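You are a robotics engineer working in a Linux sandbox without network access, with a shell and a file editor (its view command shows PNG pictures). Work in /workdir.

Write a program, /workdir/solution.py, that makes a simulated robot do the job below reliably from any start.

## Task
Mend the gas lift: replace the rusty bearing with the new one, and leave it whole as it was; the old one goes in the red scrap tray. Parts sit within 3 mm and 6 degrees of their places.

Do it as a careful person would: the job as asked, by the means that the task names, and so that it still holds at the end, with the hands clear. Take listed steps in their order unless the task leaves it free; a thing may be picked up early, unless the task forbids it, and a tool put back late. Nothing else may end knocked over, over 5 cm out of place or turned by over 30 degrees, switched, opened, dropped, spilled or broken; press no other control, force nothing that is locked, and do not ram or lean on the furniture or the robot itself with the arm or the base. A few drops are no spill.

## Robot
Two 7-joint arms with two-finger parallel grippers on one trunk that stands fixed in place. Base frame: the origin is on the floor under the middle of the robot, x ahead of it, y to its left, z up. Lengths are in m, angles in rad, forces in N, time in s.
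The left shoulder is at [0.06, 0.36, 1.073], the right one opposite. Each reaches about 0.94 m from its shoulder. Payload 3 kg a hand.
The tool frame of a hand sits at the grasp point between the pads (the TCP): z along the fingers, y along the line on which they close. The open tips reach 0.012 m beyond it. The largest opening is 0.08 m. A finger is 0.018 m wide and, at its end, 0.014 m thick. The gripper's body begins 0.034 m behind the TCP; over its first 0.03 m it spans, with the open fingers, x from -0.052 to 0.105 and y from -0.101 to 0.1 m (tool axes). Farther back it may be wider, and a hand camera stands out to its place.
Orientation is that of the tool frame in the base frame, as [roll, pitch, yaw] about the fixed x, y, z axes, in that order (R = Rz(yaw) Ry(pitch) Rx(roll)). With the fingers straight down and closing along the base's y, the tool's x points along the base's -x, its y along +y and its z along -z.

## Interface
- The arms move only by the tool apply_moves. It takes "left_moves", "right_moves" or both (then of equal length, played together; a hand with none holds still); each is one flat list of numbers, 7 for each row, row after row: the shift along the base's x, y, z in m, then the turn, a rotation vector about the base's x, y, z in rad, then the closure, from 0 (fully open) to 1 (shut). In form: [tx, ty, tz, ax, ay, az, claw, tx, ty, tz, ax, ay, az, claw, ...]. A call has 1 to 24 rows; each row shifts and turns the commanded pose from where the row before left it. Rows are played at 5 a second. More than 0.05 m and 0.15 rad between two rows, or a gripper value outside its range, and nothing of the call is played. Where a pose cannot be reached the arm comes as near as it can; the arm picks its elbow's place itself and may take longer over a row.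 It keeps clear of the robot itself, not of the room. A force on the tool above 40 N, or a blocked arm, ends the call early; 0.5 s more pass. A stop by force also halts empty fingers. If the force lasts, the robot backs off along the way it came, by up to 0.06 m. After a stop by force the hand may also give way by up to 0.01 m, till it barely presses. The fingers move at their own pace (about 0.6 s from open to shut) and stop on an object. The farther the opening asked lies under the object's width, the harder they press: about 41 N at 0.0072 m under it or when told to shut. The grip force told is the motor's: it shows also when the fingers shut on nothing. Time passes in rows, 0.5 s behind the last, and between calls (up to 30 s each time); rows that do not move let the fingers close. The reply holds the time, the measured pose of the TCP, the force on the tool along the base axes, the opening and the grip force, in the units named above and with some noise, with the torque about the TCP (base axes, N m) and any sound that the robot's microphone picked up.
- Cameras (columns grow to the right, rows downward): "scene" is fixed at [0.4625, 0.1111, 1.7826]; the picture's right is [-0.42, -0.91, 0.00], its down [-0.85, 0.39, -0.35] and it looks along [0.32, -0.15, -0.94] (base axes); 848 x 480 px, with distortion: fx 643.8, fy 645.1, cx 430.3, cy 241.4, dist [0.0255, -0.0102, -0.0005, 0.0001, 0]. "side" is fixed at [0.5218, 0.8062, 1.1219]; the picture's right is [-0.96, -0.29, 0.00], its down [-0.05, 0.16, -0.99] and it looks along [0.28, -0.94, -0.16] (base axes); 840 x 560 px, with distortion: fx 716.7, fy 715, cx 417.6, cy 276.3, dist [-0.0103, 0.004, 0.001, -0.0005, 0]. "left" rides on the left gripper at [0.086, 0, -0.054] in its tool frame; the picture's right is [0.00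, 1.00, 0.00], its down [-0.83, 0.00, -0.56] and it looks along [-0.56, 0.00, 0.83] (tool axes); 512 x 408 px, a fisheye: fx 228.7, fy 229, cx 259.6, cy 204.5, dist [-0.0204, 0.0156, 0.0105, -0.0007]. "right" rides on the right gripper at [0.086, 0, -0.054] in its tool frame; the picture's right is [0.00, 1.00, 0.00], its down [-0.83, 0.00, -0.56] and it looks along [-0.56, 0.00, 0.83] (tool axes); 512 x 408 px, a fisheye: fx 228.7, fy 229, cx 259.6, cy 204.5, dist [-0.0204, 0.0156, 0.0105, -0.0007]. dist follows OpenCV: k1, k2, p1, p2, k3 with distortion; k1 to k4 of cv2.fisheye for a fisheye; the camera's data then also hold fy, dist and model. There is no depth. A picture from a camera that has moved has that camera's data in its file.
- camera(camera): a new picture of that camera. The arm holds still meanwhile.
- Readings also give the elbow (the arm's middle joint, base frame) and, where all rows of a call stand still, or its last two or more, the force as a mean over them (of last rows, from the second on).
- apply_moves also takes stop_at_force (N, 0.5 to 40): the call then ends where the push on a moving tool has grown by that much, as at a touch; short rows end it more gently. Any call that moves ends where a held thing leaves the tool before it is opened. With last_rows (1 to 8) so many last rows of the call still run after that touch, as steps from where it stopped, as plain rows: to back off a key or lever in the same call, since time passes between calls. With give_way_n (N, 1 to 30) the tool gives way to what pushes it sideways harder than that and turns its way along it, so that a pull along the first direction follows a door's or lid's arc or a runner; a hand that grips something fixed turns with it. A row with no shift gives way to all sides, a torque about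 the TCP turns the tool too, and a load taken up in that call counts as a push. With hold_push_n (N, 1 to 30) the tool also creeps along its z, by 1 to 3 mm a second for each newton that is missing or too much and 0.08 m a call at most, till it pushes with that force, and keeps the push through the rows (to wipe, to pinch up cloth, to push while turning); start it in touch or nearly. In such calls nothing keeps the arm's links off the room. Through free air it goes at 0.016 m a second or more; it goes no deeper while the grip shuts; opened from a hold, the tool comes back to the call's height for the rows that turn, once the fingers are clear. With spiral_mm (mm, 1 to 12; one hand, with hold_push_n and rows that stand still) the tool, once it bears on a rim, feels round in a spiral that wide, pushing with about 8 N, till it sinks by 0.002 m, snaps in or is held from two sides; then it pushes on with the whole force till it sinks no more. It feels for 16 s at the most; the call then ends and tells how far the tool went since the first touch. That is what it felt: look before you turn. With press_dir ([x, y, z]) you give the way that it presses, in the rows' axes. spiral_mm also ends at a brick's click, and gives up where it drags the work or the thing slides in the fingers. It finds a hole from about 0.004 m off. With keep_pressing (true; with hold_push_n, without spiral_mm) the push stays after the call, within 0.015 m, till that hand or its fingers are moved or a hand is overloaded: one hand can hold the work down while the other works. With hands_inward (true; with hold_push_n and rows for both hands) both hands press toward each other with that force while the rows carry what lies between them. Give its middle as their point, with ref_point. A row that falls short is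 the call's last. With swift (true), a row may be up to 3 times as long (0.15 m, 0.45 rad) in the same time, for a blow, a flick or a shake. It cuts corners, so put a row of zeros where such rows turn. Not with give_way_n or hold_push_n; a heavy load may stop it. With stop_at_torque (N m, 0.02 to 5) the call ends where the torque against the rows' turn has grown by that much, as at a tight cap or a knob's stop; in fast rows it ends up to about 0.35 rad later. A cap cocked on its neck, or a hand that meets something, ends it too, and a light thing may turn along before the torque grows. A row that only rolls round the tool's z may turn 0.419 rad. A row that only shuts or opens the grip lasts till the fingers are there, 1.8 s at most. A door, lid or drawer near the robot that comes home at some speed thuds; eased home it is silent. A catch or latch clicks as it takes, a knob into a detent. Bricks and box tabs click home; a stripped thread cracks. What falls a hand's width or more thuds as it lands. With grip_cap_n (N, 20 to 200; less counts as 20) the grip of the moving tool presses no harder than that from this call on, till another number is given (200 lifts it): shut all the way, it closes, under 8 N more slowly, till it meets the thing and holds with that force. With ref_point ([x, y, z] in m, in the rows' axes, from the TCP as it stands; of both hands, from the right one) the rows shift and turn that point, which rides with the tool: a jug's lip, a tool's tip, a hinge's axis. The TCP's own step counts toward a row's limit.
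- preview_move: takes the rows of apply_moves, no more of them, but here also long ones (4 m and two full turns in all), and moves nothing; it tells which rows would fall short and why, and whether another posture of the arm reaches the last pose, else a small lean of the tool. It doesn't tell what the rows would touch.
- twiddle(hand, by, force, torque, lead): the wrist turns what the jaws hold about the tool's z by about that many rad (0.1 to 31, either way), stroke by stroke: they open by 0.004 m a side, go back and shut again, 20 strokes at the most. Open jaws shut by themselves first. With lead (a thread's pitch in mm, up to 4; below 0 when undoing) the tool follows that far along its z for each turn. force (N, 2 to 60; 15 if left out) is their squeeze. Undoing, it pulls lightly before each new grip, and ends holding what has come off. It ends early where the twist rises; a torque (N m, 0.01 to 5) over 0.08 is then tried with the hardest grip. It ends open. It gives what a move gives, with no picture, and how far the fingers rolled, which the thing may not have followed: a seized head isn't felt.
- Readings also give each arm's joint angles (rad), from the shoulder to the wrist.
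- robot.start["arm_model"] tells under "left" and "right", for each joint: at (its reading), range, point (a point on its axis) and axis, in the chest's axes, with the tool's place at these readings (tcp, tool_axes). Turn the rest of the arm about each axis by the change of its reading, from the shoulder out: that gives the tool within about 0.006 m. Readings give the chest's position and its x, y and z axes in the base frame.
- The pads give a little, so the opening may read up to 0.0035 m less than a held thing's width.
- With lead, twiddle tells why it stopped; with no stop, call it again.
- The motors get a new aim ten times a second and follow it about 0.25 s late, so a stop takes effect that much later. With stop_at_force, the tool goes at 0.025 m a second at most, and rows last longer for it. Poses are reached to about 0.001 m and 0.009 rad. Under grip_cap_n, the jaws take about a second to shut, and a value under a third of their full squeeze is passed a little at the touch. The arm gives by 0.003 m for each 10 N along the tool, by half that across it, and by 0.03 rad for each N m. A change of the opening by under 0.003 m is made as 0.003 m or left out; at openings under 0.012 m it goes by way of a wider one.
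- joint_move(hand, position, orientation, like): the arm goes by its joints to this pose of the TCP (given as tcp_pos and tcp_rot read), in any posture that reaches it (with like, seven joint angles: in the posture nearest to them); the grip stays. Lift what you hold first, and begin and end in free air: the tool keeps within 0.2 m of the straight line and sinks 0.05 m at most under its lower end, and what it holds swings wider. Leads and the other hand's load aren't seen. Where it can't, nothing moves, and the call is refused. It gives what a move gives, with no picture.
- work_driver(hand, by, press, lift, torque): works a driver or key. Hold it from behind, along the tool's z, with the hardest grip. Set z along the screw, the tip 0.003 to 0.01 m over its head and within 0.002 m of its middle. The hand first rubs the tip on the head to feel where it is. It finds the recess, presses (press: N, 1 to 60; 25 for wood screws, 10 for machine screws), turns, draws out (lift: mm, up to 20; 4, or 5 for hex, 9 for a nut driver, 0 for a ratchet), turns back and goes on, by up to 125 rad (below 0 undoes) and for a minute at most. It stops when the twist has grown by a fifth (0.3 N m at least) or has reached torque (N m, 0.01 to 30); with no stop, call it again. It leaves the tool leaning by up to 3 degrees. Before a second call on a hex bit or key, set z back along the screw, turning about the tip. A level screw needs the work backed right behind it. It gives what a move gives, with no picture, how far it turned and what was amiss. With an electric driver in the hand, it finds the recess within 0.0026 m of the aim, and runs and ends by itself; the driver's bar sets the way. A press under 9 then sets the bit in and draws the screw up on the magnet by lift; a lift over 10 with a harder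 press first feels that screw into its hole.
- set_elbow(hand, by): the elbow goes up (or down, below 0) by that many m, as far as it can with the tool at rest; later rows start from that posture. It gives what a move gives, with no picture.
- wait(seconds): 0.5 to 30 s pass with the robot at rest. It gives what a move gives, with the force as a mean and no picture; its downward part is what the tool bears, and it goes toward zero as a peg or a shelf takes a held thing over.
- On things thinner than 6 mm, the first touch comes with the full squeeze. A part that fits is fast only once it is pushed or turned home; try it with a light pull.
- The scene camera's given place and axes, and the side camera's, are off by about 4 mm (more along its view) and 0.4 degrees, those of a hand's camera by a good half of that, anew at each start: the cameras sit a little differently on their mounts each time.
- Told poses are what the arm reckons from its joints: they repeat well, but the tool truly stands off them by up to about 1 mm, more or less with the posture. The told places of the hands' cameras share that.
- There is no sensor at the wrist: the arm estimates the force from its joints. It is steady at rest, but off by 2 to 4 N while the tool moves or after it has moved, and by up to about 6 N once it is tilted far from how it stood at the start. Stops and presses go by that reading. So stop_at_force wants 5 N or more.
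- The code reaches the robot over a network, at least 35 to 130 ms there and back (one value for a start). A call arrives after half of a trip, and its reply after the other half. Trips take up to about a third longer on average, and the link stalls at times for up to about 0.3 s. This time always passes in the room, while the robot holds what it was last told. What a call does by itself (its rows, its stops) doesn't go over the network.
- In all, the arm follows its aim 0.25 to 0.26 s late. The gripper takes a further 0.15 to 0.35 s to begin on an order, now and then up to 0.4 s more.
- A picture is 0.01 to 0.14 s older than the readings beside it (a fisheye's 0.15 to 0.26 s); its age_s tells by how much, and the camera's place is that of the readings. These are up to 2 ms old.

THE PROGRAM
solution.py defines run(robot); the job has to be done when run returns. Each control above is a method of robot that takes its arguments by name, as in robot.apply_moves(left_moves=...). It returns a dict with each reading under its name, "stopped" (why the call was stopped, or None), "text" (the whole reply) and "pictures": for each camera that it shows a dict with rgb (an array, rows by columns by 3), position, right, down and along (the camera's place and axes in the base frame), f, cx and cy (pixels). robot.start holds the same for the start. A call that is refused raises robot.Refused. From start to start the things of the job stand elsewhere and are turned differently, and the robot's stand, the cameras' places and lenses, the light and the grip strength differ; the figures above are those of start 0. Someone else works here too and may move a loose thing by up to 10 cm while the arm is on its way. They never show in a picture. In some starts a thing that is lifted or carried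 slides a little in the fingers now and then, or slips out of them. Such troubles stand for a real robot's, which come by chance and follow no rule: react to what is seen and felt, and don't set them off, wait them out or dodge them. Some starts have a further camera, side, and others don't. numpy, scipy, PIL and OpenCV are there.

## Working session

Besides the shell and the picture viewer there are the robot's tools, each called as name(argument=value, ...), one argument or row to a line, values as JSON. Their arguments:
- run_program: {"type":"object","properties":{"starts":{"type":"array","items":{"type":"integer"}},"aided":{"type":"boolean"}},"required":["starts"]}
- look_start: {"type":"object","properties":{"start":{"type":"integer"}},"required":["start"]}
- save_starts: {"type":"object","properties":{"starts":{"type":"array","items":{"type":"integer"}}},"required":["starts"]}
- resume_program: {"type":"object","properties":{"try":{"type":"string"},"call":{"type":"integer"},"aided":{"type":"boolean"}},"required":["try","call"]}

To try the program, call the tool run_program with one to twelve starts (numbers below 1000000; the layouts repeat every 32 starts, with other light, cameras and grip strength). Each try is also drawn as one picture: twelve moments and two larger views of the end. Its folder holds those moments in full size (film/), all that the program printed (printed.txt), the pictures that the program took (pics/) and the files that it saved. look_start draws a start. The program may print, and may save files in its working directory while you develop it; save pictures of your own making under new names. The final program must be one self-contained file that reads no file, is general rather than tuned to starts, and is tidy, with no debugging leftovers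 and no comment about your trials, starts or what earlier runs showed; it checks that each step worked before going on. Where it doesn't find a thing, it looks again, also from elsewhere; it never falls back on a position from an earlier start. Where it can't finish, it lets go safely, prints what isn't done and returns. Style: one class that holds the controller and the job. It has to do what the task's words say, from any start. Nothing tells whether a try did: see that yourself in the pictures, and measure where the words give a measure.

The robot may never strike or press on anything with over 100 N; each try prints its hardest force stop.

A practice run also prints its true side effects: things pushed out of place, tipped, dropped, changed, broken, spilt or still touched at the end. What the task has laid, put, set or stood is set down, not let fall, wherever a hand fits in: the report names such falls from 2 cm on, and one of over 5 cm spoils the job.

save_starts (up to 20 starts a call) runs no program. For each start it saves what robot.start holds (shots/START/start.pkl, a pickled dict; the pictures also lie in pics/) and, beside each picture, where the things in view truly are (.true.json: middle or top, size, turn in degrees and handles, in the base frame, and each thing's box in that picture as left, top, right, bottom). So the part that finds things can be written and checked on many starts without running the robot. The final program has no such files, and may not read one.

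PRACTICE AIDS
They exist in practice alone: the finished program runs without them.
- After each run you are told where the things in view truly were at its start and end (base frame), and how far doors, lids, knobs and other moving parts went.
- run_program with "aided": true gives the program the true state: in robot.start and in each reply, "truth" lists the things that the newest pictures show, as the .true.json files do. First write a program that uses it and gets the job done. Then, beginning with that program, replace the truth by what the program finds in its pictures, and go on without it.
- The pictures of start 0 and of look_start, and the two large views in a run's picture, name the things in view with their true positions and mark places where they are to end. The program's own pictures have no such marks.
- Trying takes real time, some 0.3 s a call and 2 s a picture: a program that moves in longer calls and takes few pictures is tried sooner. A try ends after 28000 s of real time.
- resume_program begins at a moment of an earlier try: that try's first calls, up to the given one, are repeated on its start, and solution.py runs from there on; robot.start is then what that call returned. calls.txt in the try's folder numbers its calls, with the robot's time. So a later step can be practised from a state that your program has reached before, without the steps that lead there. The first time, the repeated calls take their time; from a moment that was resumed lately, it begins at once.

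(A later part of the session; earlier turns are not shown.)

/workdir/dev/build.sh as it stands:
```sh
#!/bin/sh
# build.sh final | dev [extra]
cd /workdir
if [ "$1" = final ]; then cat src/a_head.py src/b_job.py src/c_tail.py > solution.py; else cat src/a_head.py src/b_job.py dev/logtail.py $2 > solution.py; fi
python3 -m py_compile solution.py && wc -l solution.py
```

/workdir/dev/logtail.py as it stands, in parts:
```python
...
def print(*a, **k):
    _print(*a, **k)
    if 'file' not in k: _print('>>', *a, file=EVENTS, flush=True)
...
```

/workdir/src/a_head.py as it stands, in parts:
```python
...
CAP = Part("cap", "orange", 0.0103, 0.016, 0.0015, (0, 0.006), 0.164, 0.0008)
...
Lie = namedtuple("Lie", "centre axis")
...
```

```bash
cd /workdir && sed -n 420,900p src/b_job.py; cat src/c_tail.py
```

```text
        self.main = min(SIDE, key=lambda hand: apart(self.shoulder[hand], self.base.centre)
                        - 0.2 * apart(self.shoulder[hand], self.tray.centre))
        self.use(self.main)
        base = self.find_lift()
        self.shift_all(base.centre - self.rod(BASE[2]))
        self.base = base
        self.feel_height()
        self.centre_on_cap()

    def shift_all(self, shift):
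        self.board, self.base, self.tray = (Box(box.centre + shift, box.yaw) for box in (self.board, self.base, self.tray))
        self.loose = {part: Lie(lie.centre + shift, lie.axis) for part, lie in self.loose.items()}

    def find_lift(self):
        """The lift's base as the main hand sees it from above."""
        for height in (0.28, 0.32, 0.25):
            view = self.look_down(self.main, self.base.centre - 0.03 * self.away(), height)
            base = find_box(view, self.board, BASE, "blue", height_doubt=0.025)
            if base:
                return base
        raise Stuck("the lift does not show from close above")

    def touch_cap(self):
        """Sets the shut fingertips lightly on the cap; gives how much higher than expected they met it."""
        hand, tilt = self.main, self.rod_tilts()[0]
        yaw = self.heading(hand, self.base.centre)
        edge = tool_axes(yaw, tilt) @ [-0.009, 0, 0.012]
        pose = np.r_[self.rod(CAP.seat + CAP.height) - edge, yaw, tilt]
        self.ask_opening(hand, 0)
        self.travel(hand, raised(pose, 0.015))
        return self.lower(hand, pose, 0.012)

    def feel_height(self):
        """Takes the exact height of the lift from a light touch on its cap."""
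        for _ in range(3):
            error = self.touch_cap()
            self.go(self.main, raised(self.pose[self.main], 0.03))
            if abs(error) < 0.008:
                self.shift_all(UP * error)
                return
        raise Stuck("the cap is not felt where it was seen")

    def centre_on_cap(self):
        """Takes the exact place of the rod from a close look at the cap."""
        self.ask_opening(self.main, 2 * CAP.radius + 0.022)
        for rise in (0, 0.015, 0.03):
            self.travel(self.main, raised(self.over_rod(CAP), rise))
            lie, score = match_part(self.look(self.main), CAP, self.seated(CAP), 0.006)
            if score > 0.4:
                self.base = Box(np.r_[lie.centre[:2], self.base.centre[2]], self.base.yaw)
                return
        raise Stuck("the cap does not show on the lift")

    def sightings(self, part, view, near, span, fallen):
        """The lies that a loose part may have in a view, each with how sure it is (0 is barely); the surest first."""
        def possible(point):
            return (depth_inside(Box(self.board.centre - 0.02 * self.away(), self.board.yaw), WORKPLACE, point) > 0
                    and apart(point, self.base.centre) > 0.022 + part.radius
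                    and sum(apart(point, place) < 0.02 for place in self.empty_places) < 2
                    and all(apart(point, lie.centre) > other.radius + 0.004
                            for other, lie in self.loose.items() if other is not part))

        def needed(lie):
            return 0.36 if part is COLUMN else 0.48 if lie.axis[2] else 0.52 if part is CAP else 0.58
        found = find_part(view, part, near, span, self.ground, possible, fallen)
        if part is COLUMN and part in self.loose and self.loose[part].axis[2] == 0:
            found.append(match_part(view, part, self.loose[part], 0.01))
        return sorted(((lie, score - needed(lie)) for lie, score in found), key=lambda sighting: -sighting[1])

    def spot(self, part, view, near, span, fallen=False):
        """Looks for a loose part in a view and notes how it lies; tells whether it was found."""
        sightings = self.sightings(part, view, near, span, fallen)
        if not sightings or sightings[0][1] < 0:
            return False
        self.loose[part] = right_way(view, part, sightings[0][0], self.loose[part].axis if part in self.loose else UP)
        self.lost.pop(part, None)
        return True

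    def miss(self, part, reason):
        """Notes that a loose part is not where it was believed to be."""
        self.lost[part] = self.loose.pop(part).centre
        self.empty_places.append(self.lost[part])
        return Trouble(reason)

    def see_loose(self, part, hand):
        """Finds a loose part again from where the hand is."""
        view, last = self.look(hand), self.loose[part]
        fallen = last.axis[2] < 0.99
        if not (self.spot(part, view, last.centre, 0.03, fallen) or self.spot(part, view, last.centre, 0.13, fallen)):
            raise self.miss(part, f"the {part.name} is not where it was")

    def see_tray(self, hand):
        for height in (0.11, 0.2):
            view = self.look_down(hand, self.tray.centre, height)
            tray = find_box(view, self.board, TRAY, "red")
            if tray:
                self.tray = tray
                return view
        raise Trouble("the tray is not where it was")

    def over_rod(self, part):
        """The pose from which the main hand sees a part on the rod."""
        return raised(self.rod_pose(part, self.rod_tilts()[0]), max(ROD_TOP + 0.025 - part.seat - part.tips, 0.04))

    def open_over_rod(self, part):
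        self.ask_opening(self.main, 2 * part.radius + 0.022)
        self.travel(self.main, self.over_rod(part))

    def feel_for(self, part, rise):
        """Closes the fingers part way round the rod, `rise` over a part's seat; tells whether they meet the part."""
        self.reach_for(self.main, part, raised(self.rod_pose(part, self.pose[self.main][4]), rise))
        self.set_opening(self.main, 2 * part.radius - 0.008)
        return self.fits_fingers(self.main, 2 * part.radius)

    def on_rod(self, part):
        """Whether a part is at its seat: by its look, and in doubt by feeling for it."""
        self.open_over_rod(part)
        lie, score = match_part(self.look(self.main), part._replace(holes=(0, 0)), self.seated(part), 0.004)
        if score > 0.4 and apart(lie.centre, self.base.centre) < 0.0035:
            return True
        felt = self.feel_for(part, 0)
        self.set_opening(self.main, 2 * part.radius + 0.022)
        self.go(self.main, self.over_rod(part), step=0.015)
        return felt

    def take_from_tip(self, part):
        """Takes hold of a ring that has caught on the rod's tip; tells whether it was there."""
        self.open_over_rod(part)
        rise = ROD_TOP - 0.006 - part.seat
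        return self.feel_for(part, rise) and self.shut_on(self.main, part, Lie(self.rod(ROD_TOP), UP))

    def search(self, part):
        """Looks for a lost part all over the table, and closely at whatever may be it; tells whether it was found."""
        tried = []
        for view in self.wide_views():
            with contextlib.suppress(Trouble):
                sightings = self.sightings(part, against_wood(view, self.board), self.board.centre, 0.5, True)
                leads = [lie.centre for lie, sureness in sightings if sureness > -0.2]
                for place in [self.lost[part], *leads[:30]]:
                    if all(apart(place, earlier) > 0.05 for earlier in tried):
                        tried.append(place)
                        hand = self.nearer_hand(place)
                        self.ask_opening(hand, 0.06)
                        if self.spot(part, self.look_down(hand, place, 0.14), place, 0.1, True):
                            return True
        return False

    def take_stock(self):
        """Finds out anew where the lift is, what is on its rod, and where the rest is."""
        doubtful = [part for part, place in self.lost.items() if apart(place, self.base.centre) < 0.04]
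        base = self.find_lift()
        if apart(base.centre, self.base.centre) > 0.004:
            self.base = Box(np.r_[base.centre[:2], self.base.centre[2]], base.yaw)
        for part in doubtful:
            if two_way(part) and self.take_from_tip(part):
                del self.lost[part]
                self.free(self.main)
            elif self.on_rod(part):
                self.stack.append(part)
                del self.lost[part]
            else:
                self.lost[part] = self.rod(0) - 0.08 * self.away()
        self.see_table()

    def see_table(self):
        """Finds the tray again, and every part that is not on the rod."""
        for view in self.wide_views():
            view = against_wood(view, self.board)
            tray = find_box(view, self.board, TRAY, "red")
            if tray:
                self.tray = Box(np.r_[tray.centre[:2], self.floor() + TRAY[2]], tray.yaw)
                break
        else:
            raise Stuck("the tray is not to be found")
        for part, lie in list(self.loose.items()):
            if not any(sureness > -0.2 and apart(seen.centre, lie.centre) < 0.03
                       for seen, sureness in self.sightings(part, view, lie.centre, 0.05, lie.axis[2] == 0)):
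                self.lost[part] = self.loose.pop(part).centre
        for part in list(self.lost):
            self.search(part)

    # ---- handling ----

    def reach_for(self, hand, part, pose):
        self.go(hand, np.r_[pose[:2], self.pose[hand][2], pose[3:]])
        if self.lower(hand, pose, 0) > 0.003:
            raise Trouble(f"the hand met something over the {part.name}")

    def shut_on(self, hand, part, lie):
        """Shuts the fingers; tells whether they hold the part."""
        pose = self.pose[hand]
        axes, width = tool_axes(*pose[3:]), grip_width(part, lie, pose)
        self.set_opening(hand, 0)
        if self.fits_fingers(hand, width):
            axis = unit(lie.axis @ axes * ([0, 1, 0] if width == part.height else [1, 0, 1]))
            self.grip[hand] = Grip(part, (lie.centre - self.tcp(hand)) @ axes * [1, 0, 1], axis, width, pose[4])
        return self.grip[hand] is not None

    def let_go(self, hand):
        self.check_hold(hand)
        self.grip[hand] = None
        self.set_opening(hand, self.opening(hand) + 0.014)

    def pose_for(self, hand, centre, yaw, tilt):
        """The pose that brings the held part's centre to a place."""
        return np.r_[centre - tool_axes(yaw, tilt) @ self.grip[hand].centre, yaw, tilt]

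    def grip_top(self):
        """Takes hold of the topmost part on the rod; of the bearing, which overhangs its seat, by its whole height."""
        hand, part = self.main, self.stack[-1]
        self.use(hand)
        self.open_over_rod(part)
        self.reach_for(hand, part, raised(self.rod_pose(part, self.pose[hand][4]), -0.007 * (part is OLD)))
        self.stack.pop()
        if not self.shut_on(hand, part, self.seated(part)):
            self.lost[part] = self.base.centre
            raise Trouble(f"the fingers did not meet the {part.name}")

    def draw_off(self):
        """Lifts the held part clear of the rod."""
        hand, part = self.main, self.grip[self.main].part
        pose = raised(self.rod_pose(part, self.pose[hand][4]), max(ROD_TOP + 0.015 - part.seat, 0.04))
        self.go(hand, np.r_[self.pose[hand][:2], pose[2], self.pose[hand][3:]], step=0.004 if part is CAP else 0.01)
        if self.tcp(hand)[2] < pose[2] - 0.005:
            raise Trouble(f"the {part.name} does not come off")
        self.cap_fast = False

    def plan_grip(self, part, users):
        """The first (hand, tilts) of `users` that can get at a loose part, with its pose."""
        points = self.obstacles(but=part)
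        for margin, (hand, tilts) in itertools.product((0.008, 0.002), users):
            pose = self.grip_pose(hand, part, self.loose[part], tilts, points, margin)
            if pose is not None:
                return hand, tilts, pose
        raise self.miss(part, f"no hand can get at the {part.name}")

    def pick_up(self, part, users):
        """Takes a loose part with one of the `users`, or else with any hand that can; gives that hand."""
        if part in self.lost and not self.search(part):
            raise Stuck(f"the {part.name} is not to be found within reach")
        for _ in range(4):
            hands = sorted(SIDE, key=lambda hand: apart(self.shoulder[hand], self.loose[part].centre))
            hand, tilts, planned = self.plan_grip(part, users + [(hand, ALL_TILTS) for hand in hands])
            self.use(hand)
            self.ask_opening(hand, grip_width(part, self.loose[part], planned) + 0.016)
            self.travel(hand, self.hover(part, planned))
            before = self.loose[part]
            self.see_loose(part, hand)
            lie = self.loose[part]
            poses = [pose for pose in self.grip_poses(hand, part, lie, tilts) if alike(pose, planned, 0.005, 0.11)]
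            if poses and lie.axis @ before.axis > 0.9 and abs(poses[0][2] - planned[2]) < 0.003:
                break
        else:
            raise Trouble(f"the {part.name} does not stay at one place")
        self.failed_poses.append((hand, poses[0]))
        self.reach_for(hand, part, poses[0])
        if not self.shut_on(hand, part, lie):
            raise self.miss(part, f"the fingers did not meet the {part.name}")
        self.failed_poses.pop()
        self.empty_places.clear()
        del self.loose[part]
        self.go(hand, raised(self.pose[hand], 0.025), step=0.01)
        return hand

    def hover(self, part, pose):
        """The pose over a loose part from which the hand sees it."""
        return raised(pose, HOVER + part.height - part.tips + 0.035 * (pose[4] < 0))

    def set_down(self, hand, pose):
        part, lie = self.grip[hand].part, self.carried(hand, pose)
        self.travel(hand, raised(pose, 0.035))
        if abs(self.lower(hand, pose, min(0.016, body_bottom(pose) - self.floor() - 0.004))) > 0.012:
            raise Trouble(f"the {part.name} did not come to rest where it should")
        self.let_go(hand)
        self.loose[part] = lie
        self.put_yaw[part, hand] = [pose[3]]
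        self.go(hand, self.hover(part, pose))
        self.see_loose(part, hand)

    def put_on(self):
        """Threads the held part onto the rod, down to its seat."""
        hand, part = self.main, self.grip[self.main].part
        pose = self.pose_for(hand, self.seated(part).centre, self.heading(hand, self.base.centre), self.grip[hand].tilt)
        self.travel(hand, raised(pose, ROD_TOP + 0.02 - part.seat))
        self.heard = ""
        if not self.go(hand, raised(pose, -0.012), step=0.004, touch=6):
            raise Trouble(f"the {part.name} found no seat")
        for attempt in range(4):
            over = self.tcp(hand)[2] - pose[2]
            if over < 0.0025 or (attempt and over < min(0.009, ROD_TOP - part.seat)):
                break
            stopped = self.play(hand, [np.zeros(6)] * 3, hold_push_n=8, spiral_mm=4, press_dir=[0, 0, -1])
            self.take_measured_aim(hand)
            if "left the tool" in stopped:
                raise Trouble(stopped)
        else:
            raise Trouble(f"the {part.name} does not go onto the rod")
        if part is CAP:
            self.push_cap(30)
            self.try_cap()
        self.leave_on_rod()

    def leave_on_rod(self):
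        """Lets go of a part at its seat, and sees that it sits there."""
        hand, part = self.main, self.grip[self.main].part
        self.let_go(hand)
        self.stack.append(part)
        self.go(hand, np.r_[self.pose[hand][:2], self.over_rod(part)[2], self.pose[hand][3:]], step=0.015)
        if not self.on_rod(part):
            self.lost[self.stack.pop()] = self.rod(0) - 0.08 * self.away()
            raise Trouble(f"the {part.name} is not at its seat")

    def push_cap(self, limit):
        """Pushes down in small steps till the cap snaps on or the force passes a limit (N), and eases off."""
        hand = self.main
        for _ in range(16):
            if "snap" in self.heard or self.upward_force(hand) > limit:
                break
            self.go(hand, raised(self.pose[hand], -0.002))
        self.go(hand, raised(self.pose[hand], self.tcp(hand)[2] - self.pose[hand][2]), step=0.005)

    def try_cap(self):
        """Tries with a light pull whether the held cap is fast."""
        hand = self.main
        slack, height, push = self.pose[hand], self.tcp(hand)[2], self.upward_force(hand)
        for _ in range(4):
            self.go(hand, raised(self.pose[hand], 0.0015))
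            self.cap_fast = self.tcp(hand)[2] < height + 0.0012
            if not self.cap_fast or self.upward_force(hand) < min(push, 0) - 3.5:
                break
        self.go(hand, slack, step=0.002)

    def press_home(self):
        """Presses a cap that sits loosely home, with the fingertips on its top."""
        self.use(self.main)
        self.heard = ""
        self.touch_cap()
        self.push_cap(36)
        self.go(self.main, raised(self.pose[self.main], 0.03))
        self.grip_top()
        self.try_cap()
        if not self.cap_fast:
            raise Trouble("the cap does not hold")
        self.leave_on_rod()

    # ---- the job ----

    def park(self, hand, users=()):
        """Sets the held part down beside the lift, midway across the board."""
        near = self.rod(0) + [0, SIDE[hand if users else self.main] * 0.16, 0]
        near -= ((near - self.board.centre) @ self.away() + 0.01) * self.away()
        self.set_down(hand, self.choose_spot(hand, near, users))

    def pass_on(self, hand, user):
        """Sets the held part down where a (hand, tilts) can take it."""
        if user[0] == hand:
            self.park(hand, [user])
        else:
            self.set_down(hand, self.choose_spot(hand, self.rod(0) + [-0.05, -SIDE[self.main] * 0.1, 0], [user]))

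    def holds_for(self, hand, users):
        """Whether a hand holds its part upright and as one of the (hand, tilts) of `users` should."""
        grip = self.grip[hand]
        return tool_axes(0, grip.tilt)[2] @ grip.axis > 0.99 and any(
            hand == user and np.isclose(grip.tilt, tilts).any() for user, tilts in users)

    def tray_pose(self, hand, tilt):
        lie = Lie(np.r_[self.tray.centre[:2], self.floor() + TRAY_FLOOR + OLD.height / 2], UP)
        return self.grip_pose(hand, OLD, lie, [tilt], self.obstacles(but=OLD), 0.003)

    def tray_users(self):
        """The hands that can work in the tray, the nearer first, each with the tilts at which it can."""
        nearer = self.nearer_hand(self.tray.centre)
        users = [(hand, [tilt for tilt in TILTS if self.tray_pose(hand, tilt) is not None])
                 for hand in (nearer, self.other(nearer))]
        if not any(tilts for _, tilts in users):
            raise Stuck("no hand can get at the tray")
        return [user for user in users if user[1]]

    def scrap(self, hand):
        """Lays the held rusty bearing in the tray, or where it can be taken to go there."""
        if self.holds_for(hand, self.tray_users()):
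            self.see_tray(hand)
        if self.holds_for(hand, self.tray_users()):
            yaw = self.tray_pose(hand, self.grip[hand].tilt)[3]
            self.set_down(hand, self.setting_pose(hand, self.tray.centre, yaw))
            self.see_tray(hand)
        else:
            self.pass_on(hand, self.tray_users()[0])

    def scrapped(self):
        return OLD in self.loose and depth_inside(self.tray, TRAY, self.loose[OLD].centre) > 0.005

    def at_the_foot(self):
        """Parts that have fallen so close to the lift that they are best fetched while its rod is bare."""
        return [part for part in (WASHER, CAP)
                if part in self.loose and apart(self.loose[part].centre, self.base.centre) < 0.105]

    def advance(self):
        """Does the step that is due; tells whether there was one."""
        if self.stack != MENDED[:len(self.stack)]:
            part = self.stack[-1]
            self.grip_top()
            self.draw_off()
            (self.scrap if part is OLD else self.park)(self.main)
        elif not self.scrapped():
            self.scrap(self.pick_up(OLD, self.tray_users()))
        elif not self.stack and self.at_the_foot():
            self.park(self.pick_up(self.at_the_foot()[0], []))
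        elif self.stack != MENDED:
            user = self.main, self.rod_tilts()
            hand = self.pick_up(MENDED[len(self.stack)], [user])
            if self.holds_for(hand, [user]):
                self.put_on()
            else:
                self.pass_on(hand, user)
        elif not self.cap_fast:
            self.press_home()
        else:
            self.see_table()
            return not self.scrapped()
        return True

    def free(self, hand):
        """Sets down what a hand still holds, or notes where it lost it."""
        grip = self.grip[hand]
        if grip and not self.fits_fingers(hand, grip.width):
            self.lost[grip.part] = self.tcp(hand)
            self.grip[hand], self.cap_fast = None, False
        if not self.grip[hand] and self.claw[hand] == 1:
            self.set_opening(hand, self.opening(hand) + 0.014)
        if self.grip[hand] and apart(self.tcp(hand), self.base.centre) < 0.02:
            self.draw_off()
        self.unwind(hand)
        if self.grip[hand]:
            self.park(hand)

    def free_in_place(self, hand):
        """Lowers what a hand holds till it rests on something, and lets go."""
        if self.grip[hand]:
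            self.lower(hand, raised(self.pose[hand], self.floor() - self.pose[hand][2]), 0)
            self.let_go(hand)

    def work(self):
        self.survey()
        troubles, upset = 0, NEW in self.lost
        for _ in range(80):
            try:
                if upset:
                    self.pause(1.5)
                    for hand in SIDE:
                        self.free(hand)
                    self.take_stock()
                    upset = False
                if not self.advance():
                    return
            except Trouble as trouble:
                troubles, upset = troubles + 1, True
                if troubles > 14:
                    raise
                print(f"Trying again: {trouble}")
        raise Stuck("the steps do not come to an end")

    def undone(self):
        tasks = [f"putting the {part.name} on" for height, part in enumerate(MENDED)
                 if self.stack[:height + 1] != MENDED[:height + 1]]
        tasks += ["pressing the cap home"] * (not self.cap_fast)
        tasks += ["scrapping the rusty bearing"] * (not self.scrapped())
        return ", ".join(tasks) or "the last check"

    def run(self):
        failures = Stuck, Trouble, self.robot.Refused
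        try:
            self.work()
            print("The gas lift is mended, and the rusty bearing is in the tray.")
        except failures as reason:
            print(f"Giving up: {reason}. Not done: {self.undone()}.")
        for step, hand in itertools.product((self.free, self.free_in_place, self.rest), SIDE):
            with contextlib.suppress(*failures):
                step(hand)

def run(robot):
    GasLiftMender(robot).run()
```

```bash
cd /workdir && cat dev/logtail.py; cat /tmp/y.py; cat dev/ed.py; ls runs | tail -20; awk 'length > 120 {print FILENAME": "FNR": "length}' src/*.py
```

```text
import pickle, time, traceback
np.set_printoptions(precision=4, suppress=True, linewidth=200)
NAMES = {CAP: 'retaining cap', WASHER: 'nylon washer', COLUMN: 'lift column', OLD: 'rusty bearing', NEW: 'new bearing'}
EVENTS = open('events.txt', 'w')
_print = print
def print(*a, **k):
    _print(*a, **k)
    if 'file' not in k: _print('>>', *a, file=EVENTS, flush=True)
class Spy:
    def __init__(self, robot): self.r = robot; self.start = robot.start; self.Refused = robot.Refused; self.n = 0; self.last = None; self.truth = {}
    def __getattr__(self, k):
        def call(**a):
            rep = getattr(self.r, k)(**a); self.n += 1; self.last = rep
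            if k == 'joint_move' or (k == 'preview_move' and 'fall short' in rep['text']): print('  ', k, rep['text'][:200] if k[0] == 'p' else '', file=EVENTS)
            for t in rep.get('truth') or []: self.truth[t['name']] = t
            return rep
        return call
class Logged(GasLiftMender):
    def __init__(self, robot):
        super().__init__(Spy(robot)); self.log = []; self.verbose = False
    def say(self, *a): print('  [%d t=%.0f]' % (self.robot.n, self.now['time_s']), *a, file=EVENTS, flush=True)
    def free(self, hand):
        if hand == 'left': self.say('FREE', {h: g and g.part.name for h, g in self.grip.items()}, self.tcp('left'), self.tcp('right'))
        super().free(hand)
    def shut_on(self, hand, part, lie):
        self.say('shut', hand, part.name, self.pose[hand][:3], np.degrees(self.pose[hand][3:]).round()); return super().shut_on(hand, part, lie)
    def set_down(self, hand, pose):
        self.say('set_down', hand, pose[:3], np.degrees(pose[3:]).round()); super().set_down(hand, pose)
        if pose[4] > .6 or pose[4] < 0: self.say('joints', self.now[hand + '_joint angles'])
    def lower(self, hand, pose, beyond):
        n = self.robot.n; o = super().lower(hand, pose, beyond); self.say('lower %.1f calls %d' % (o*1000, self.robot.n - n)); return o
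    def picture(self, cam):
        v = super().picture(cam); p = dict(self.robot.last['pictures'][cam]); p['png'] = cv2.imencode('.png', p.pop('rgb'))[1]
        import inspect; fr = [f.function for f in inspect.stack(0)[1:6] if f.function not in ('look', 'picture', 'wrap')]
        self.log.append(dict(cam=cam, tag=fr[0], by=fr, n=self.robot.n, pic=p, truth=dict(self.robot.truth), now={k: v for k, v in self.now.items() if k not in ('pictures', 'truth', 'arm_model')}, cal=dict(self.camera_error),
            state=dict(board=self.board and tuple(self.board), base=self.base and tuple(self.base), tray=self.tray and tuple(self.tray), stack=[q.name for q in self.stack], loose={q.name: tuple(l) for q, l in self.loose.items()}, lost={q.name: l for q, l in self.lost.items()}, grip={h: g and (g.part.name, *g[1:]) for h, g in self.grip.items()}, pose=dict(self.pose), main=self.main, claw=dict(self.claw), aim=dict(self.aim), cap_fast=self.cap_fast)))
        return v
    def play(self, hand, steps, **o):
        r = super().play(hand, steps, **o)
        if getattr(self, 'trace', None) is not None: self.trace.append('%.1f/%.0f' % (self.tcp(hand)[2]*1000 - 900, self.now[hand+'_wrist_force'][2]))
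        heard = [l for l in self.now['text'].splitlines() if l.startswith('heard')]
        if heard or self.verbose or 'spiral_mm' in o or (r and "row's line" not in r): self.say(hand, self.tcp(hand), 'F', self.now[hand+'_wrist_force'], heard, 'SPIRAL' if 'spiral_mm' in o else '', r[30:90], ('dz %.1f' % (sum(s[2] for s in steps)*1000)) if self.verbose else '')
        return r
    def push_cap(self, limit):
        self.trace = []
        try: super().push_cap(limit)
        except Exception: self.say('press', ' '.join(self.trace)); self.trace = None; raise
    def try_cap(self):
        try: super().try_cap()
        finally: self.say('press', ' '.join(self.trace), self.cap_fast); self.trace = None
    def err(self, part, lie):
        t = self.robot.truth.get(NAMES[part])
        return '' if t is None else 'err %s tilt %s' % (((lie.centre - t['centre'])*1000).round(1), t['tilt'])
    def spot(self, part, view, near, span, fallen=False):
        self.seen = None; ok = super().spot(part, view, near, span, fallen)
        self.say('spot', part.name, span, ok, [round(float(s), 2) for l, s in self.seen[:3]], *((self.loose[part].centre, self.loose[part].axis.round(2), self.err(part, self.loose[part])) if ok else ()))
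        return ok
    def sightings(self, *a):
        self.seen = super().sightings(*a); return self.seen
    def on_rod(self, part):
        n = self.robot.n; ok = super().on_rod(part); self.say('on_rod', part.name, ok, 'calls', self.robot.n - n); return ok
    def centre_on_cap(self):
        super().centre_on_cap(); self.say('cap', self.base.centre, self.err(CAP, self.seated(CAP)))
    def straighten(self, hand):
        n = self.robot.n; super().straighten(hand)
        if self.robot.n > n: self.say('elbow', hand, self.now[hand + '_joint angles'])
    def calibrate(self, hand):
        super().calibrate(hand); self.say('cal', hand, self.camera_error[hand]*1000)
    def shift_all(self, s):
        super().shift_all(s); self.say('shift', (s*1000).round(1), 'base', self.base.centre, 'floor %.4f' % self.floor())
    def see_tray(self, hand):
        v = super().see_tray(hand); t = self.robot.truth.get('red scrap tray')
        self.say('tray', hand, self.tray.centre, t and ((self.tray.centre - t['top'])*1000).round(1)); return v
    def put_on(self):
        self.say('put_on', self.grip[self.main].part.name, (self.grip[self.main].centre*1000).round(1)); super().put_on()

Job = Logged
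def run(robot):
    m = Job(robot)
    try: m.run(); print('END', m.now['time_s'], 'cpu', round(time.process_time()))
    except Exception as x: print('CRASH', repr(x)[:150], [(f.name, f.lineno) for f in traceback.extract_tb(x.__traceback__)[-3:]])
    finally: pickle.dump(m.log, open('log.pkl', 'wb'))

class Dropper(Logged):
    """Dev only: opens the hand in mid-carry to make fallen parts."""
    def __init__(self, robot):
        super().__init__(robot)
        seed = int(abs(robot.start['left_tcp_pos'][0])*1e4 + robot.start['pictures']['scene']['rgb'][::40, ::40].sum())
        self.rng = np.random.default_rng(seed); self.todo = list(DROPS)
    def travel(self, hand, goal):
        g = self.grip[hand]
        if g and self.todo and g.part is self.todo[0] and self.carried(hand, self.pose[hand]).axis[2] > .99 and apart(goal, self.pose[hand]) > .05:
            self.todo.pop(0)
            mid = self.pose[hand] + (goal - self.pose[hand]) * self.rng.uniform(.6, 1); mid[2] = goal[2] + self.rng.uniform(0, HEIGHT)
            mid[4] += self.rng.choice([-1, 1]) * self.rng.uniform(*LEAN)
            super().travel(hand, mid)
            self.set_opening(hand, self.opening(hand) + .012); self.pause(1); self.set_opening(hand, 0)
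            print('DROPPED', g.part.name, mid.round(3)); self.check_hold(hand)
        super().travel(hand, goal)
Job = Dropper

DROPS=[CAP]; HEIGHT=0.04; LEAN=(0.35,0.6)
a=open('src/a_head.py').read(); b=open('src/b_job.py').read(); t=open('dev/logtail.py').read()
def rep(s,old,new):
    assert s.count(old)==1,(s.count(old),old); return s.replace(old,new)
def between(s,start,end,new):
    assert s.count(start)==1,(s.count(start),start)
    i=s.index(start); j=s.index(end,i) if end else len(s); return s[:i]+new+s[j:]
def save():
    open('src/a_head.py','w').write(a); open('src/b_job.py','w').write(b); open('dev/logtail.py','w').write(t)
026_start14
026_start15
026_start16
026_start17
027_start1
027_start2
027_start29
027_start3
027_start30
027_start31
028_start1037
028_start1038
028_start1039
028_start1040
028_start1041
028_start1042
029_start1037
029_start1039
029_start1043
029_start1044
src/a_head.py: 276: 122
src/a_head.py: 277: 125
src/a_head.py: 333: 121
src/a_head.py: 422: 124
src/a_head.py: 472: 121
src/b_job.py: 188: 126
src/b_job.py: 430: 123
```

```bash
cd /workdir && dev/build.sh dev /tmp/y.py && grep -n "fall short" -B6 -A8 runs/029_start1044/events.txt | cut -c1-220 | head -60
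```

```text
1475 solution.py
58-  [188 t=264] spot column 0.03 True [0.1, -0.27] [0.7885 0.0926 0.8212] [0. 0. 1.] err [-0.5 -3.4 -0.8] tilt 0
59-  [191 t=272] lower -0.4 calls 2
60-  [191 t=272] shut left column [0.7885 0.0926 0.8635] [ 70. -28.]
61->> SLIP column [0.79 0.09 0.87] w 0.000
62->> Trying again: the held thing left the tool
63-  [195 t=280] FREE {'left': 'column', 'right': None} [0.7881 0.0917 0.8875] [ 0.4204 -0.4394  1.0926]
64:   preview_move left hand would fall short: row 4 (row 4: the arm is stretched; short by 0.005 m and 0.175 rad; another posture of the arm reaches the last pose)
65:>> Trying again: the left arm would fall short
66-  [198 t=284] FREE {'left': None, 'right': None} [0.7881 0.0917 0.8875] [ 0.4204 -0.4394  1.0926]
67-  [213 t=306] spot column 0.1 True [0.38, -0.21, -0.31] [0.8113 0.1978 0.7734] [0.08 1.   0.  ] err [ 1.3  0.8 -0.6] tilt 90
68-  [222 t=321] spot cap 0.1 True [0.36, 0.22, 0.13] [0.6907 0.245  0.7567] [0. 0. 1.] err [ 0.7  0.  -0.3] tilt 0
69-  [227 t=327] spot column 0.03 True [0.3, 0.3, -0.21] [0.8104 0.1947 0.7734] [0.09 1.   0.  ] err [ 0.4 -2.3 -0.6] tilt 90
70-  [230 t=334] lower -1.5 calls 2
71-  [230 t=334] shut left column [0.8125 0.2196 0.7805] [ 85. -14.]
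72-  [232 t=338] set_down left [0.7776 0.2177 0.8274] [49. 76.]
73-  [237 t=347] lower -2.0 calls 1
```

run_program(
  starts=[15,14],
  aided=true,
)

```text
start 15: the program ran to its end; ended at 348 s after 254 calls; force stops 0; side effects: none; picture: runs/030_start15/film.png
truly, at the start (base frame, m): clamped gas cylinder middle [0.738, 0.072, 0.834], turned -107.0 degrees; new bearing middle [0.662, -0.047, 0.755], turned -89.0 degrees; lift column middle [0.738, 0.072, 0.851], turned -107.0 degrees; nylon washer middle [0.738, 0.072, 0.908], turned -107.0 degrees; retaining cap middle [0.738, 0.072, 0.921], turned -107.0 degrees; red scrap tray top [0.773, -0.111, 0.753], turned -89.0 degrees
truly, at the end (base frame, m): clamped gas cylinder middle [0.738, 0.072, 0.834], turned -107.0 degrees; new bearing middle [0.738, 0.072, 0.893], turned -94.0 degrees; lift column middle [0.738, 0.072, 0.851], turned -98.0 degrees; nylon washer middle [0.738, 0.072, 0.908], turned -99.0 degrees; retaining cap middle [0.738, 0.072, 0.921], turned -109.0 degrees; rusty bearing middle [0.772, -0.108, 0.759], turned -110.0 degrees; red scrap tray top [0.773, -0.11, 0.753], turned -89.0 degrees
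DROPPED cap [ 0.733  0.226  0.825 -0.444 -0.153]
Trying again: the cap has left the fingers
Trying again: stopped in row 8 (left hand): the held thing left the tool; the commanded pose is now the measured one
The gas lift is mended, and the rusty bearing is in the tray.
END 347.7 cpu 5

start 14: the program ran to its end; ended at 364 s after 255 calls; force stops 0; side effects: none; picture: runs/030_start14/film.png
truly, at the start (base frame, m): clamped gas cylinder middle [0.704, -0.011, 0.834], turned -62.0 degrees; new bearing middle [0.659, -0.165, 0.755], turned -177.0 degrees; lift column middle [0.704, -0.011, 0.851], turned -62.0 degrees; nylon washer middle [0.704, -0.011, 0.908], turned -62.0 degrees; retaining cap middle [0.704, -0.011, 0.921], turned -62.0 degrees; red scrap tray top [0.735, -0.217, 0.753], turned -92.0 degrees
truly, at the end (base frame, m): clamped gas cylinder middle [0.704, -0.011, 0.834], turned -62.0 degrees; new bearing middle [0.704, -0.011, 0.893], turned -177.0 degrees; lift column middle [0.703, -0.012, 0.851], turned -62.0 degrees; nylon washer middle [0.704, -0.011, 0.908], turned -63.0 degrees; retaining cap middle [0.704, -0.011, 0.921], turned 178.0 degrees; rusty bearing middle [0.733, -0.217, 0.759], turned -63.0 degrees; red scrap tray top [0.734, -0.217, 0.753], turned -92.0 degrees
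DROPPED cap [ 0.715  0.093  0.82  -0.384  0.79 ]
Trying again: the cap has left the fingers
The gas lift is mended, and the rusty bearing is in the tray.
END 363.5 cpu 5
```

```bash
cd /workdir && grep -n "DROPPED" -A32 runs/030_start15/events.txt | cut -c1-200; echo; grep -n "DROPPED" -A22 runs/030_start14/events.txt | cut -c1-200
```

```text
13:>> DROPPED cap [ 0.733  0.226  0.825 -0.444 -0.153]
14->> Trying again: the cap has left the fingers
15-  [40 t=56] FREE {'left': 'cap', 'right': None} [0.7318 0.2255 0.8235] [ 0.4194 -0.4392  1.0924]
16-  [56 t=76] spot cap 0.1 True [0.34, 0.2, 0.12] [0.6306 0.2233 0.7569] [0. 0. 1.] err [ 0.6  0.3 -0.1] tilt 0
17-  [61 t=82] lower -0.6 calls 1
18-  [61 t=82] shut left washer [0.7384 0.0712 0.9186] [-23.  15.]
19-  [63 t=86] set_down left [0.7318 0.2347 0.763 ] [-26.  15.]
20-  [67 t=92] lower 0.9 calls 1
21-  [71 t=96] spot washer 0.03 True [0.23] [0.7338 0.2348 0.7529] [0. 0. 1.] err [ 0.8 -1.2 -0.1] tilt 0
22-  [76 t=104] lower -0.6 calls 1
23-  [76 t=104] shut left column [0.7384 0.0712 0.8928] [-23.  15.]
24-  [78 t=108] left [0.7371 0.071  0.9658] F [3.0, 1.2, -1.8] []  the held thing left the tool; the commanded pose is now the  
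25->> Trying again: stopped in row 8 (left hand): the held thing left the tool; the commanded pose is now the measured one
26-  [79 t=110] FREE {'left': 'column', 'right': None} [0.7372 0.071  0.9657] [ 0.4193 -0.4391  1.0925]
27-  [90 t=120] on_rod column True calls 5
28-  [99 t=136] lower -0.4 calls 1
29-  [99 t=136] shut left column [0.7384 0.0712 0.8928] [-23.  15.]
30-  [101 t=142] set_down left [0.8042 0.2057 0.8434] [-12.  15.]
31-  [106 t=150] lower 0.7 calls 1
32-  [110 t=153] spot column 0.03 True [0.32] [0.8052 0.2054 0.8014] [0. 0. 1.] err [ 1.2 -0.6  0.4] tilt 0
33-  [115 t=162] lower -0.9 calls 1
34-  [115 t=162] shut left rusty bearing [0.7384 0.0712 0.8953] [-23.  15.]
35-  [117 t=165] set_down left [ 0.6659 -0.133   0.7628] [-24.  15.]
36-  [121 t=172] lower 0.6 calls 1
37-  [125 t=175] spot rusty bearing 0.03 True [0.36] [ 0.6642 -0.1326  0.7549] [0. 0. 1.] err [ 0.2 -0.6 -0.1] tilt 0
38-  [132 t=188] cal right [ 3.0663 -2.3333 -4.9967]
39-  [137 t=193] spot rusty bearing 0.03 True [0.33] [ 0.6651 -0.1316  0.7549] [0. 0. 1.] err [ 1.1  0.4 -0.1] tilt 0
40-  [139 t=197] lower -0.5 calls 1
41-  [139 t=197] shut right rusty bearing [ 0.6651 -0.1316  0.7643] [21. 15.]
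42-  [146 t=204] tray right [ 0.7731 -0.1101  0.7682] [ 0.1  0.9 15.2]
43-  [146 t=204] set_down right [ 0.7734 -0.11    0.7678] [19. 15.]
44-  [150 t=209] lower 0.0 calls 1
45-  [154 t=212] spot rusty bearing 0.03 True [0.27] [ 0.7733 -0.1077  0.7589] [0. 0. 1.] err [ 1.3  0.3 -0.1] tilt 0

13:>> DROPPED cap [ 0.715  0.093  0.82  -0.384  0.79 ]
14->> Trying again: the cap has left the fingers
15-  [40 t=55] FREE {'left': 'cap', 'right': None} [0.7155 0.093  0.82  ] [ 0.4196 -0.4407  1.0918]
16-  [56 t=74] spot cap 0.1 True [0.13, 0.03, -0.11] [0.7164 0.0946 0.7576] [0. 0. 1.] err [ 1.4 -0.4  0.6] tilt 0
17-  [61 t=81] lower -0.8 calls 1
18-  [61 t=81] shut left washer [ 0.7059 -0.0123  0.9193] [-30.  15.]
19-  [63 t=84] set_down left [0.71   0.1671 0.7637] [-32.  15.]
20-  [67 t=91] lower 0.1 calls 1
21-  [71 t=95] spot washer 0.03 True [0.24] [0.709  0.1677 0.7536] [0. 0. 1.] err [ 1.  -0.3  0.6] tilt 0
22-  [76 t=103] lower -0.8 calls 1
23-  [76 t=103] shut left column [ 0.7059 -0.0123  0.8935] [-30.  15.]
24-  [78 t=109] set_down left [0.7806 0.1444 0.8428] [-17.  15.]
25-  [82 t=115] lower 0.4 calls 1
26-  [86 t=119] spot column 0.03 True [0.24] [0.781  0.1448 0.8021] [0. 0. 1.] err [ 2.  -0.2  1.1] tilt 0
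27-  [91 t=127] lower -0.3 calls 1
28-  [91 t=127] shut left rusty bearing [ 0.7059 -0.0123  0.896 ] [-30.  15.]
29-  [93 t=131] set_down left [ 0.6107 -0.2351  0.7635] [-32.  15.]
30-  [97 t=138] lower 0.6 calls 1
31-  [101 t=142] spot rusty bearing 0.03 True [0.32] [ 0.6095 -0.236   0.7556] [0. 0. 1.] err [ 1.5 -1.   0.6] tilt 0
32-  [108 t=154] cal right [ 2.5091 -1.7246 -0.3234]
33-  [113 t=159] spot rusty bearing 0.03 True [0.33] [ 0.6094 -0.2347  0.7556] [0. 0. 1.] err [1.4 0.3 0.6] tilt 0
34-  [115 t=164] lower -0.8 calls 1
35-  [115 t=164] shut right rusty bearing [ 0.6094 -0.2347  0.765 ] [13. 15.]
```

View /workdir/runs/030_start15/film.png

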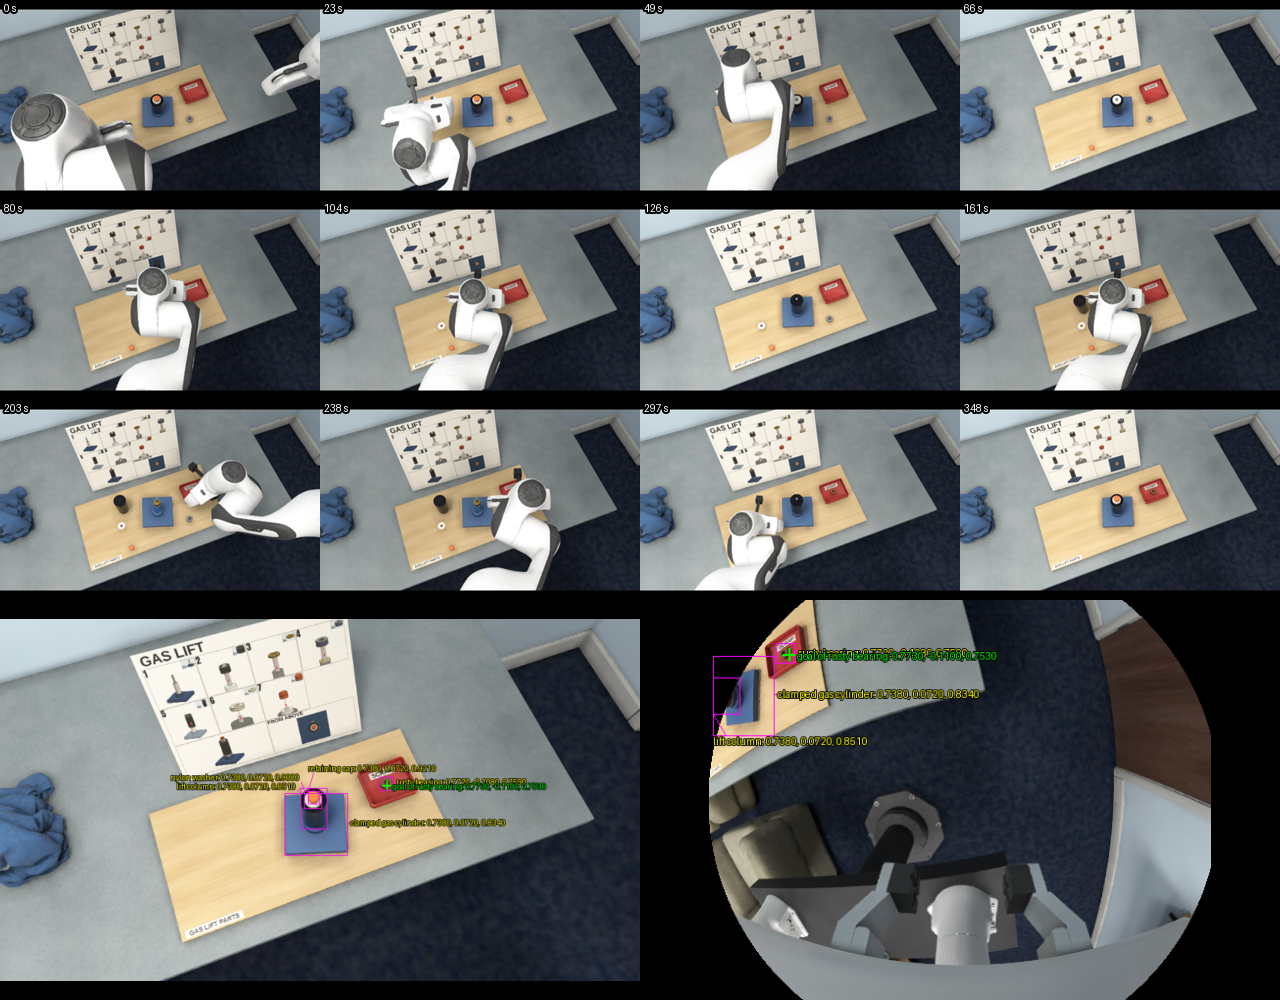

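```bash
cd /workdir && cat > dev/invert.py <<'EOF'

true_right_way = right_way
STATE = dict(flip=True)
def right_way(view, part, lie, expected):
    if part is CAP and STATE['flip']:
        r = true_right_way(view, part, lie, -expected if STATE.get('seen') else expected); STATE['seen'] = True
        return Lie(r.centre, -r.axis)
    return true_right_way(view, part, lie, expected)
class Inverter(Logged):
    """Dev only: believes the cap the other way up till it truly stands on its head."""
    def see_loose(self, part, hand):
        super().see_loose(part, hand)
        t = self.robot.truth.get('retaining cap')
        if part is CAP and STATE['flip'] and t and t['tilt'] > 170:
            STATE['flip'] = False; print('CAP ON ITS HEAD'); super().see_loose(part, hand)
Job = Inverter
EOF
dev/build.sh dev dev/invert.py
```

```text
1471 solution.py
```

run_program(
  starts=[15,4,22],
  aided=true,
)

```text
start 15: the program ran to its end; ended at 417 s after 297 calls; force stops 0; side effects: none; picture: runs/031_start15/film.png
truly, at the start (base frame, m): clamped gas cylinder middle [0.738, 0.072, 0.834], turned -107.0 degrees; new bearing middle [0.662, -0.047, 0.755], turned -89.0 degrees; lift column middle [0.738, 0.072, 0.851], turned -107.0 degrees; nylon washer middle [0.738, 0.072, 0.908], turned -107.0 degrees; retaining cap middle [0.738, 0.072, 0.921], turned -107.0 degrees; red scrap tray top [0.773, -0.111, 0.753], turned -89.0 degrees
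truly, at the end (base frame, m): clamped gas cylinder middle [0.738, 0.072, 0.834], turned -107.0 degrees; new bearing middle [0.738, 0.072, 0.893], turned -95.0 degrees; lift column middle [0.738, 0.071, 0.851], turned -102.0 degrees; nylon washer middle [0.738, 0.072, 0.908], turned -101.0 degrees; retaining cap middle [0.738, 0.072, 0.921], turned 160.0 degrees; rusty bearing middle [0.772, -0.109, 0.759], turned -134.0 degrees; red scrap tray top [0.773, -0.11, 0.753], turned -89.0 degrees
CAP ON ITS HEAD
The gas lift is mended, and the rusty bearing is in the tray.
END 416.4 cpu 9

start 4: the program ran to its end; ended at 665 s after 461 calls; force stops 0; side effects: none; picture: runs/031_start4/film.png
truly, at the start (base frame, m): clamped gas cylinder middle [0.687, 0.248, 0.834], turned -141.0 degrees; new bearing middle [0.668, 0.049, 0.755], turned -13.0 degrees; lift column middle [0.687, 0.248, 0.851], turned -141.0 degrees; nylon washer middle [0.687, 0.248, 0.908], turned -141.0 degrees; retaining cap middle [0.687, 0.248, 0.921], turned -141.0 degrees; red scrap tray top [0.742, 0.003, 0.753], turned -89.0 degrees
truly, at the end (base frame, m): clamped gas cylinder middle [0.687, 0.248, 0.834], turned -141.0 degrees; new bearing middle [0.687, 0.248, 0.893], turned 3.0 degrees; lift column middle [0.688, 0.248, 0.851], turned -143.0 degrees; nylon washer middle [0.687, 0.248, 0.908], turned -142.0 degrees; retaining cap middle [0.687, 0.248, 0.921], turned 86.0 degrees; rusty bearing middle [0.741, 0.004, 0.759], turned -159.0 degrees; red scrap tray top [0.742, 0.002, 0.753], turned -89.0 degrees
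CAP ON ITS HEAD
Trying again: the cap has left the fingers
Trying again: stopped in row 5 (left hand): the held thing left the tool; the commanded pose is now the measured one
Trying again: stopped in row 14 (left hand): the held thing left the tool; the commanded pose is now the measured one
Trying again: stopped in row 24 (left hand): the held thing left the tool; the commanded pose is now the measured one
The gas lift is mended, and the rusty bearing is in the tray.
END 665.0 cpu 21

start 22: the program ran to its end; ended at 377 s after 271 calls; force stops 0; side effects: none; picture: runs/031_start22/film.png
truly, at the start (base frame, m): clamped gas cylinder middle [0.749, 0.131, 0.834], turned -108.0 degrees; new bearing middle [0.683, -0.117, 0.755], turned -101.0 degrees; lift column middle [0.749, 0.131, 0.851], turned -108.0 degrees; nylon washer middle [0.749, 0.131, 0.908], turned -108.0 degrees; retaining cap middle [0.749, 0.131, 0.921], turned -108.0 degrees; red scrap tray top [0.756, -0.156, 0.753], turned -91.0 degrees; scrap tray middle [0.756, -0.156, 0.76], turned -91.0 degrees
truly, at the end (base frame, m): clamped gas cylinder middle [0.749, 0.131, 0.834], turned -108.0 degrees; new bearing middle [0.749, 0.131, 0.893], turned -92.0 degrees; lift column middle [0.75, 0.131, 0.851], turned -108.0 degrees; nylon washer middle [0.749, 0.131, 0.908], turned -110.0 degrees; retaining cap middle [0.749, 0.131, 0.921], turned -107.0 degrees; rusty bearing middle [0.757, -0.156, 0.759], turned -125.0 degrees; red scrap tray top [0.757, -0.156, 0.753], turned -91.0 degrees
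CAP ON ITS HEAD
The gas lift is mended, and the rusty bearing is in the tray.
END 376.8 cpu 8
```

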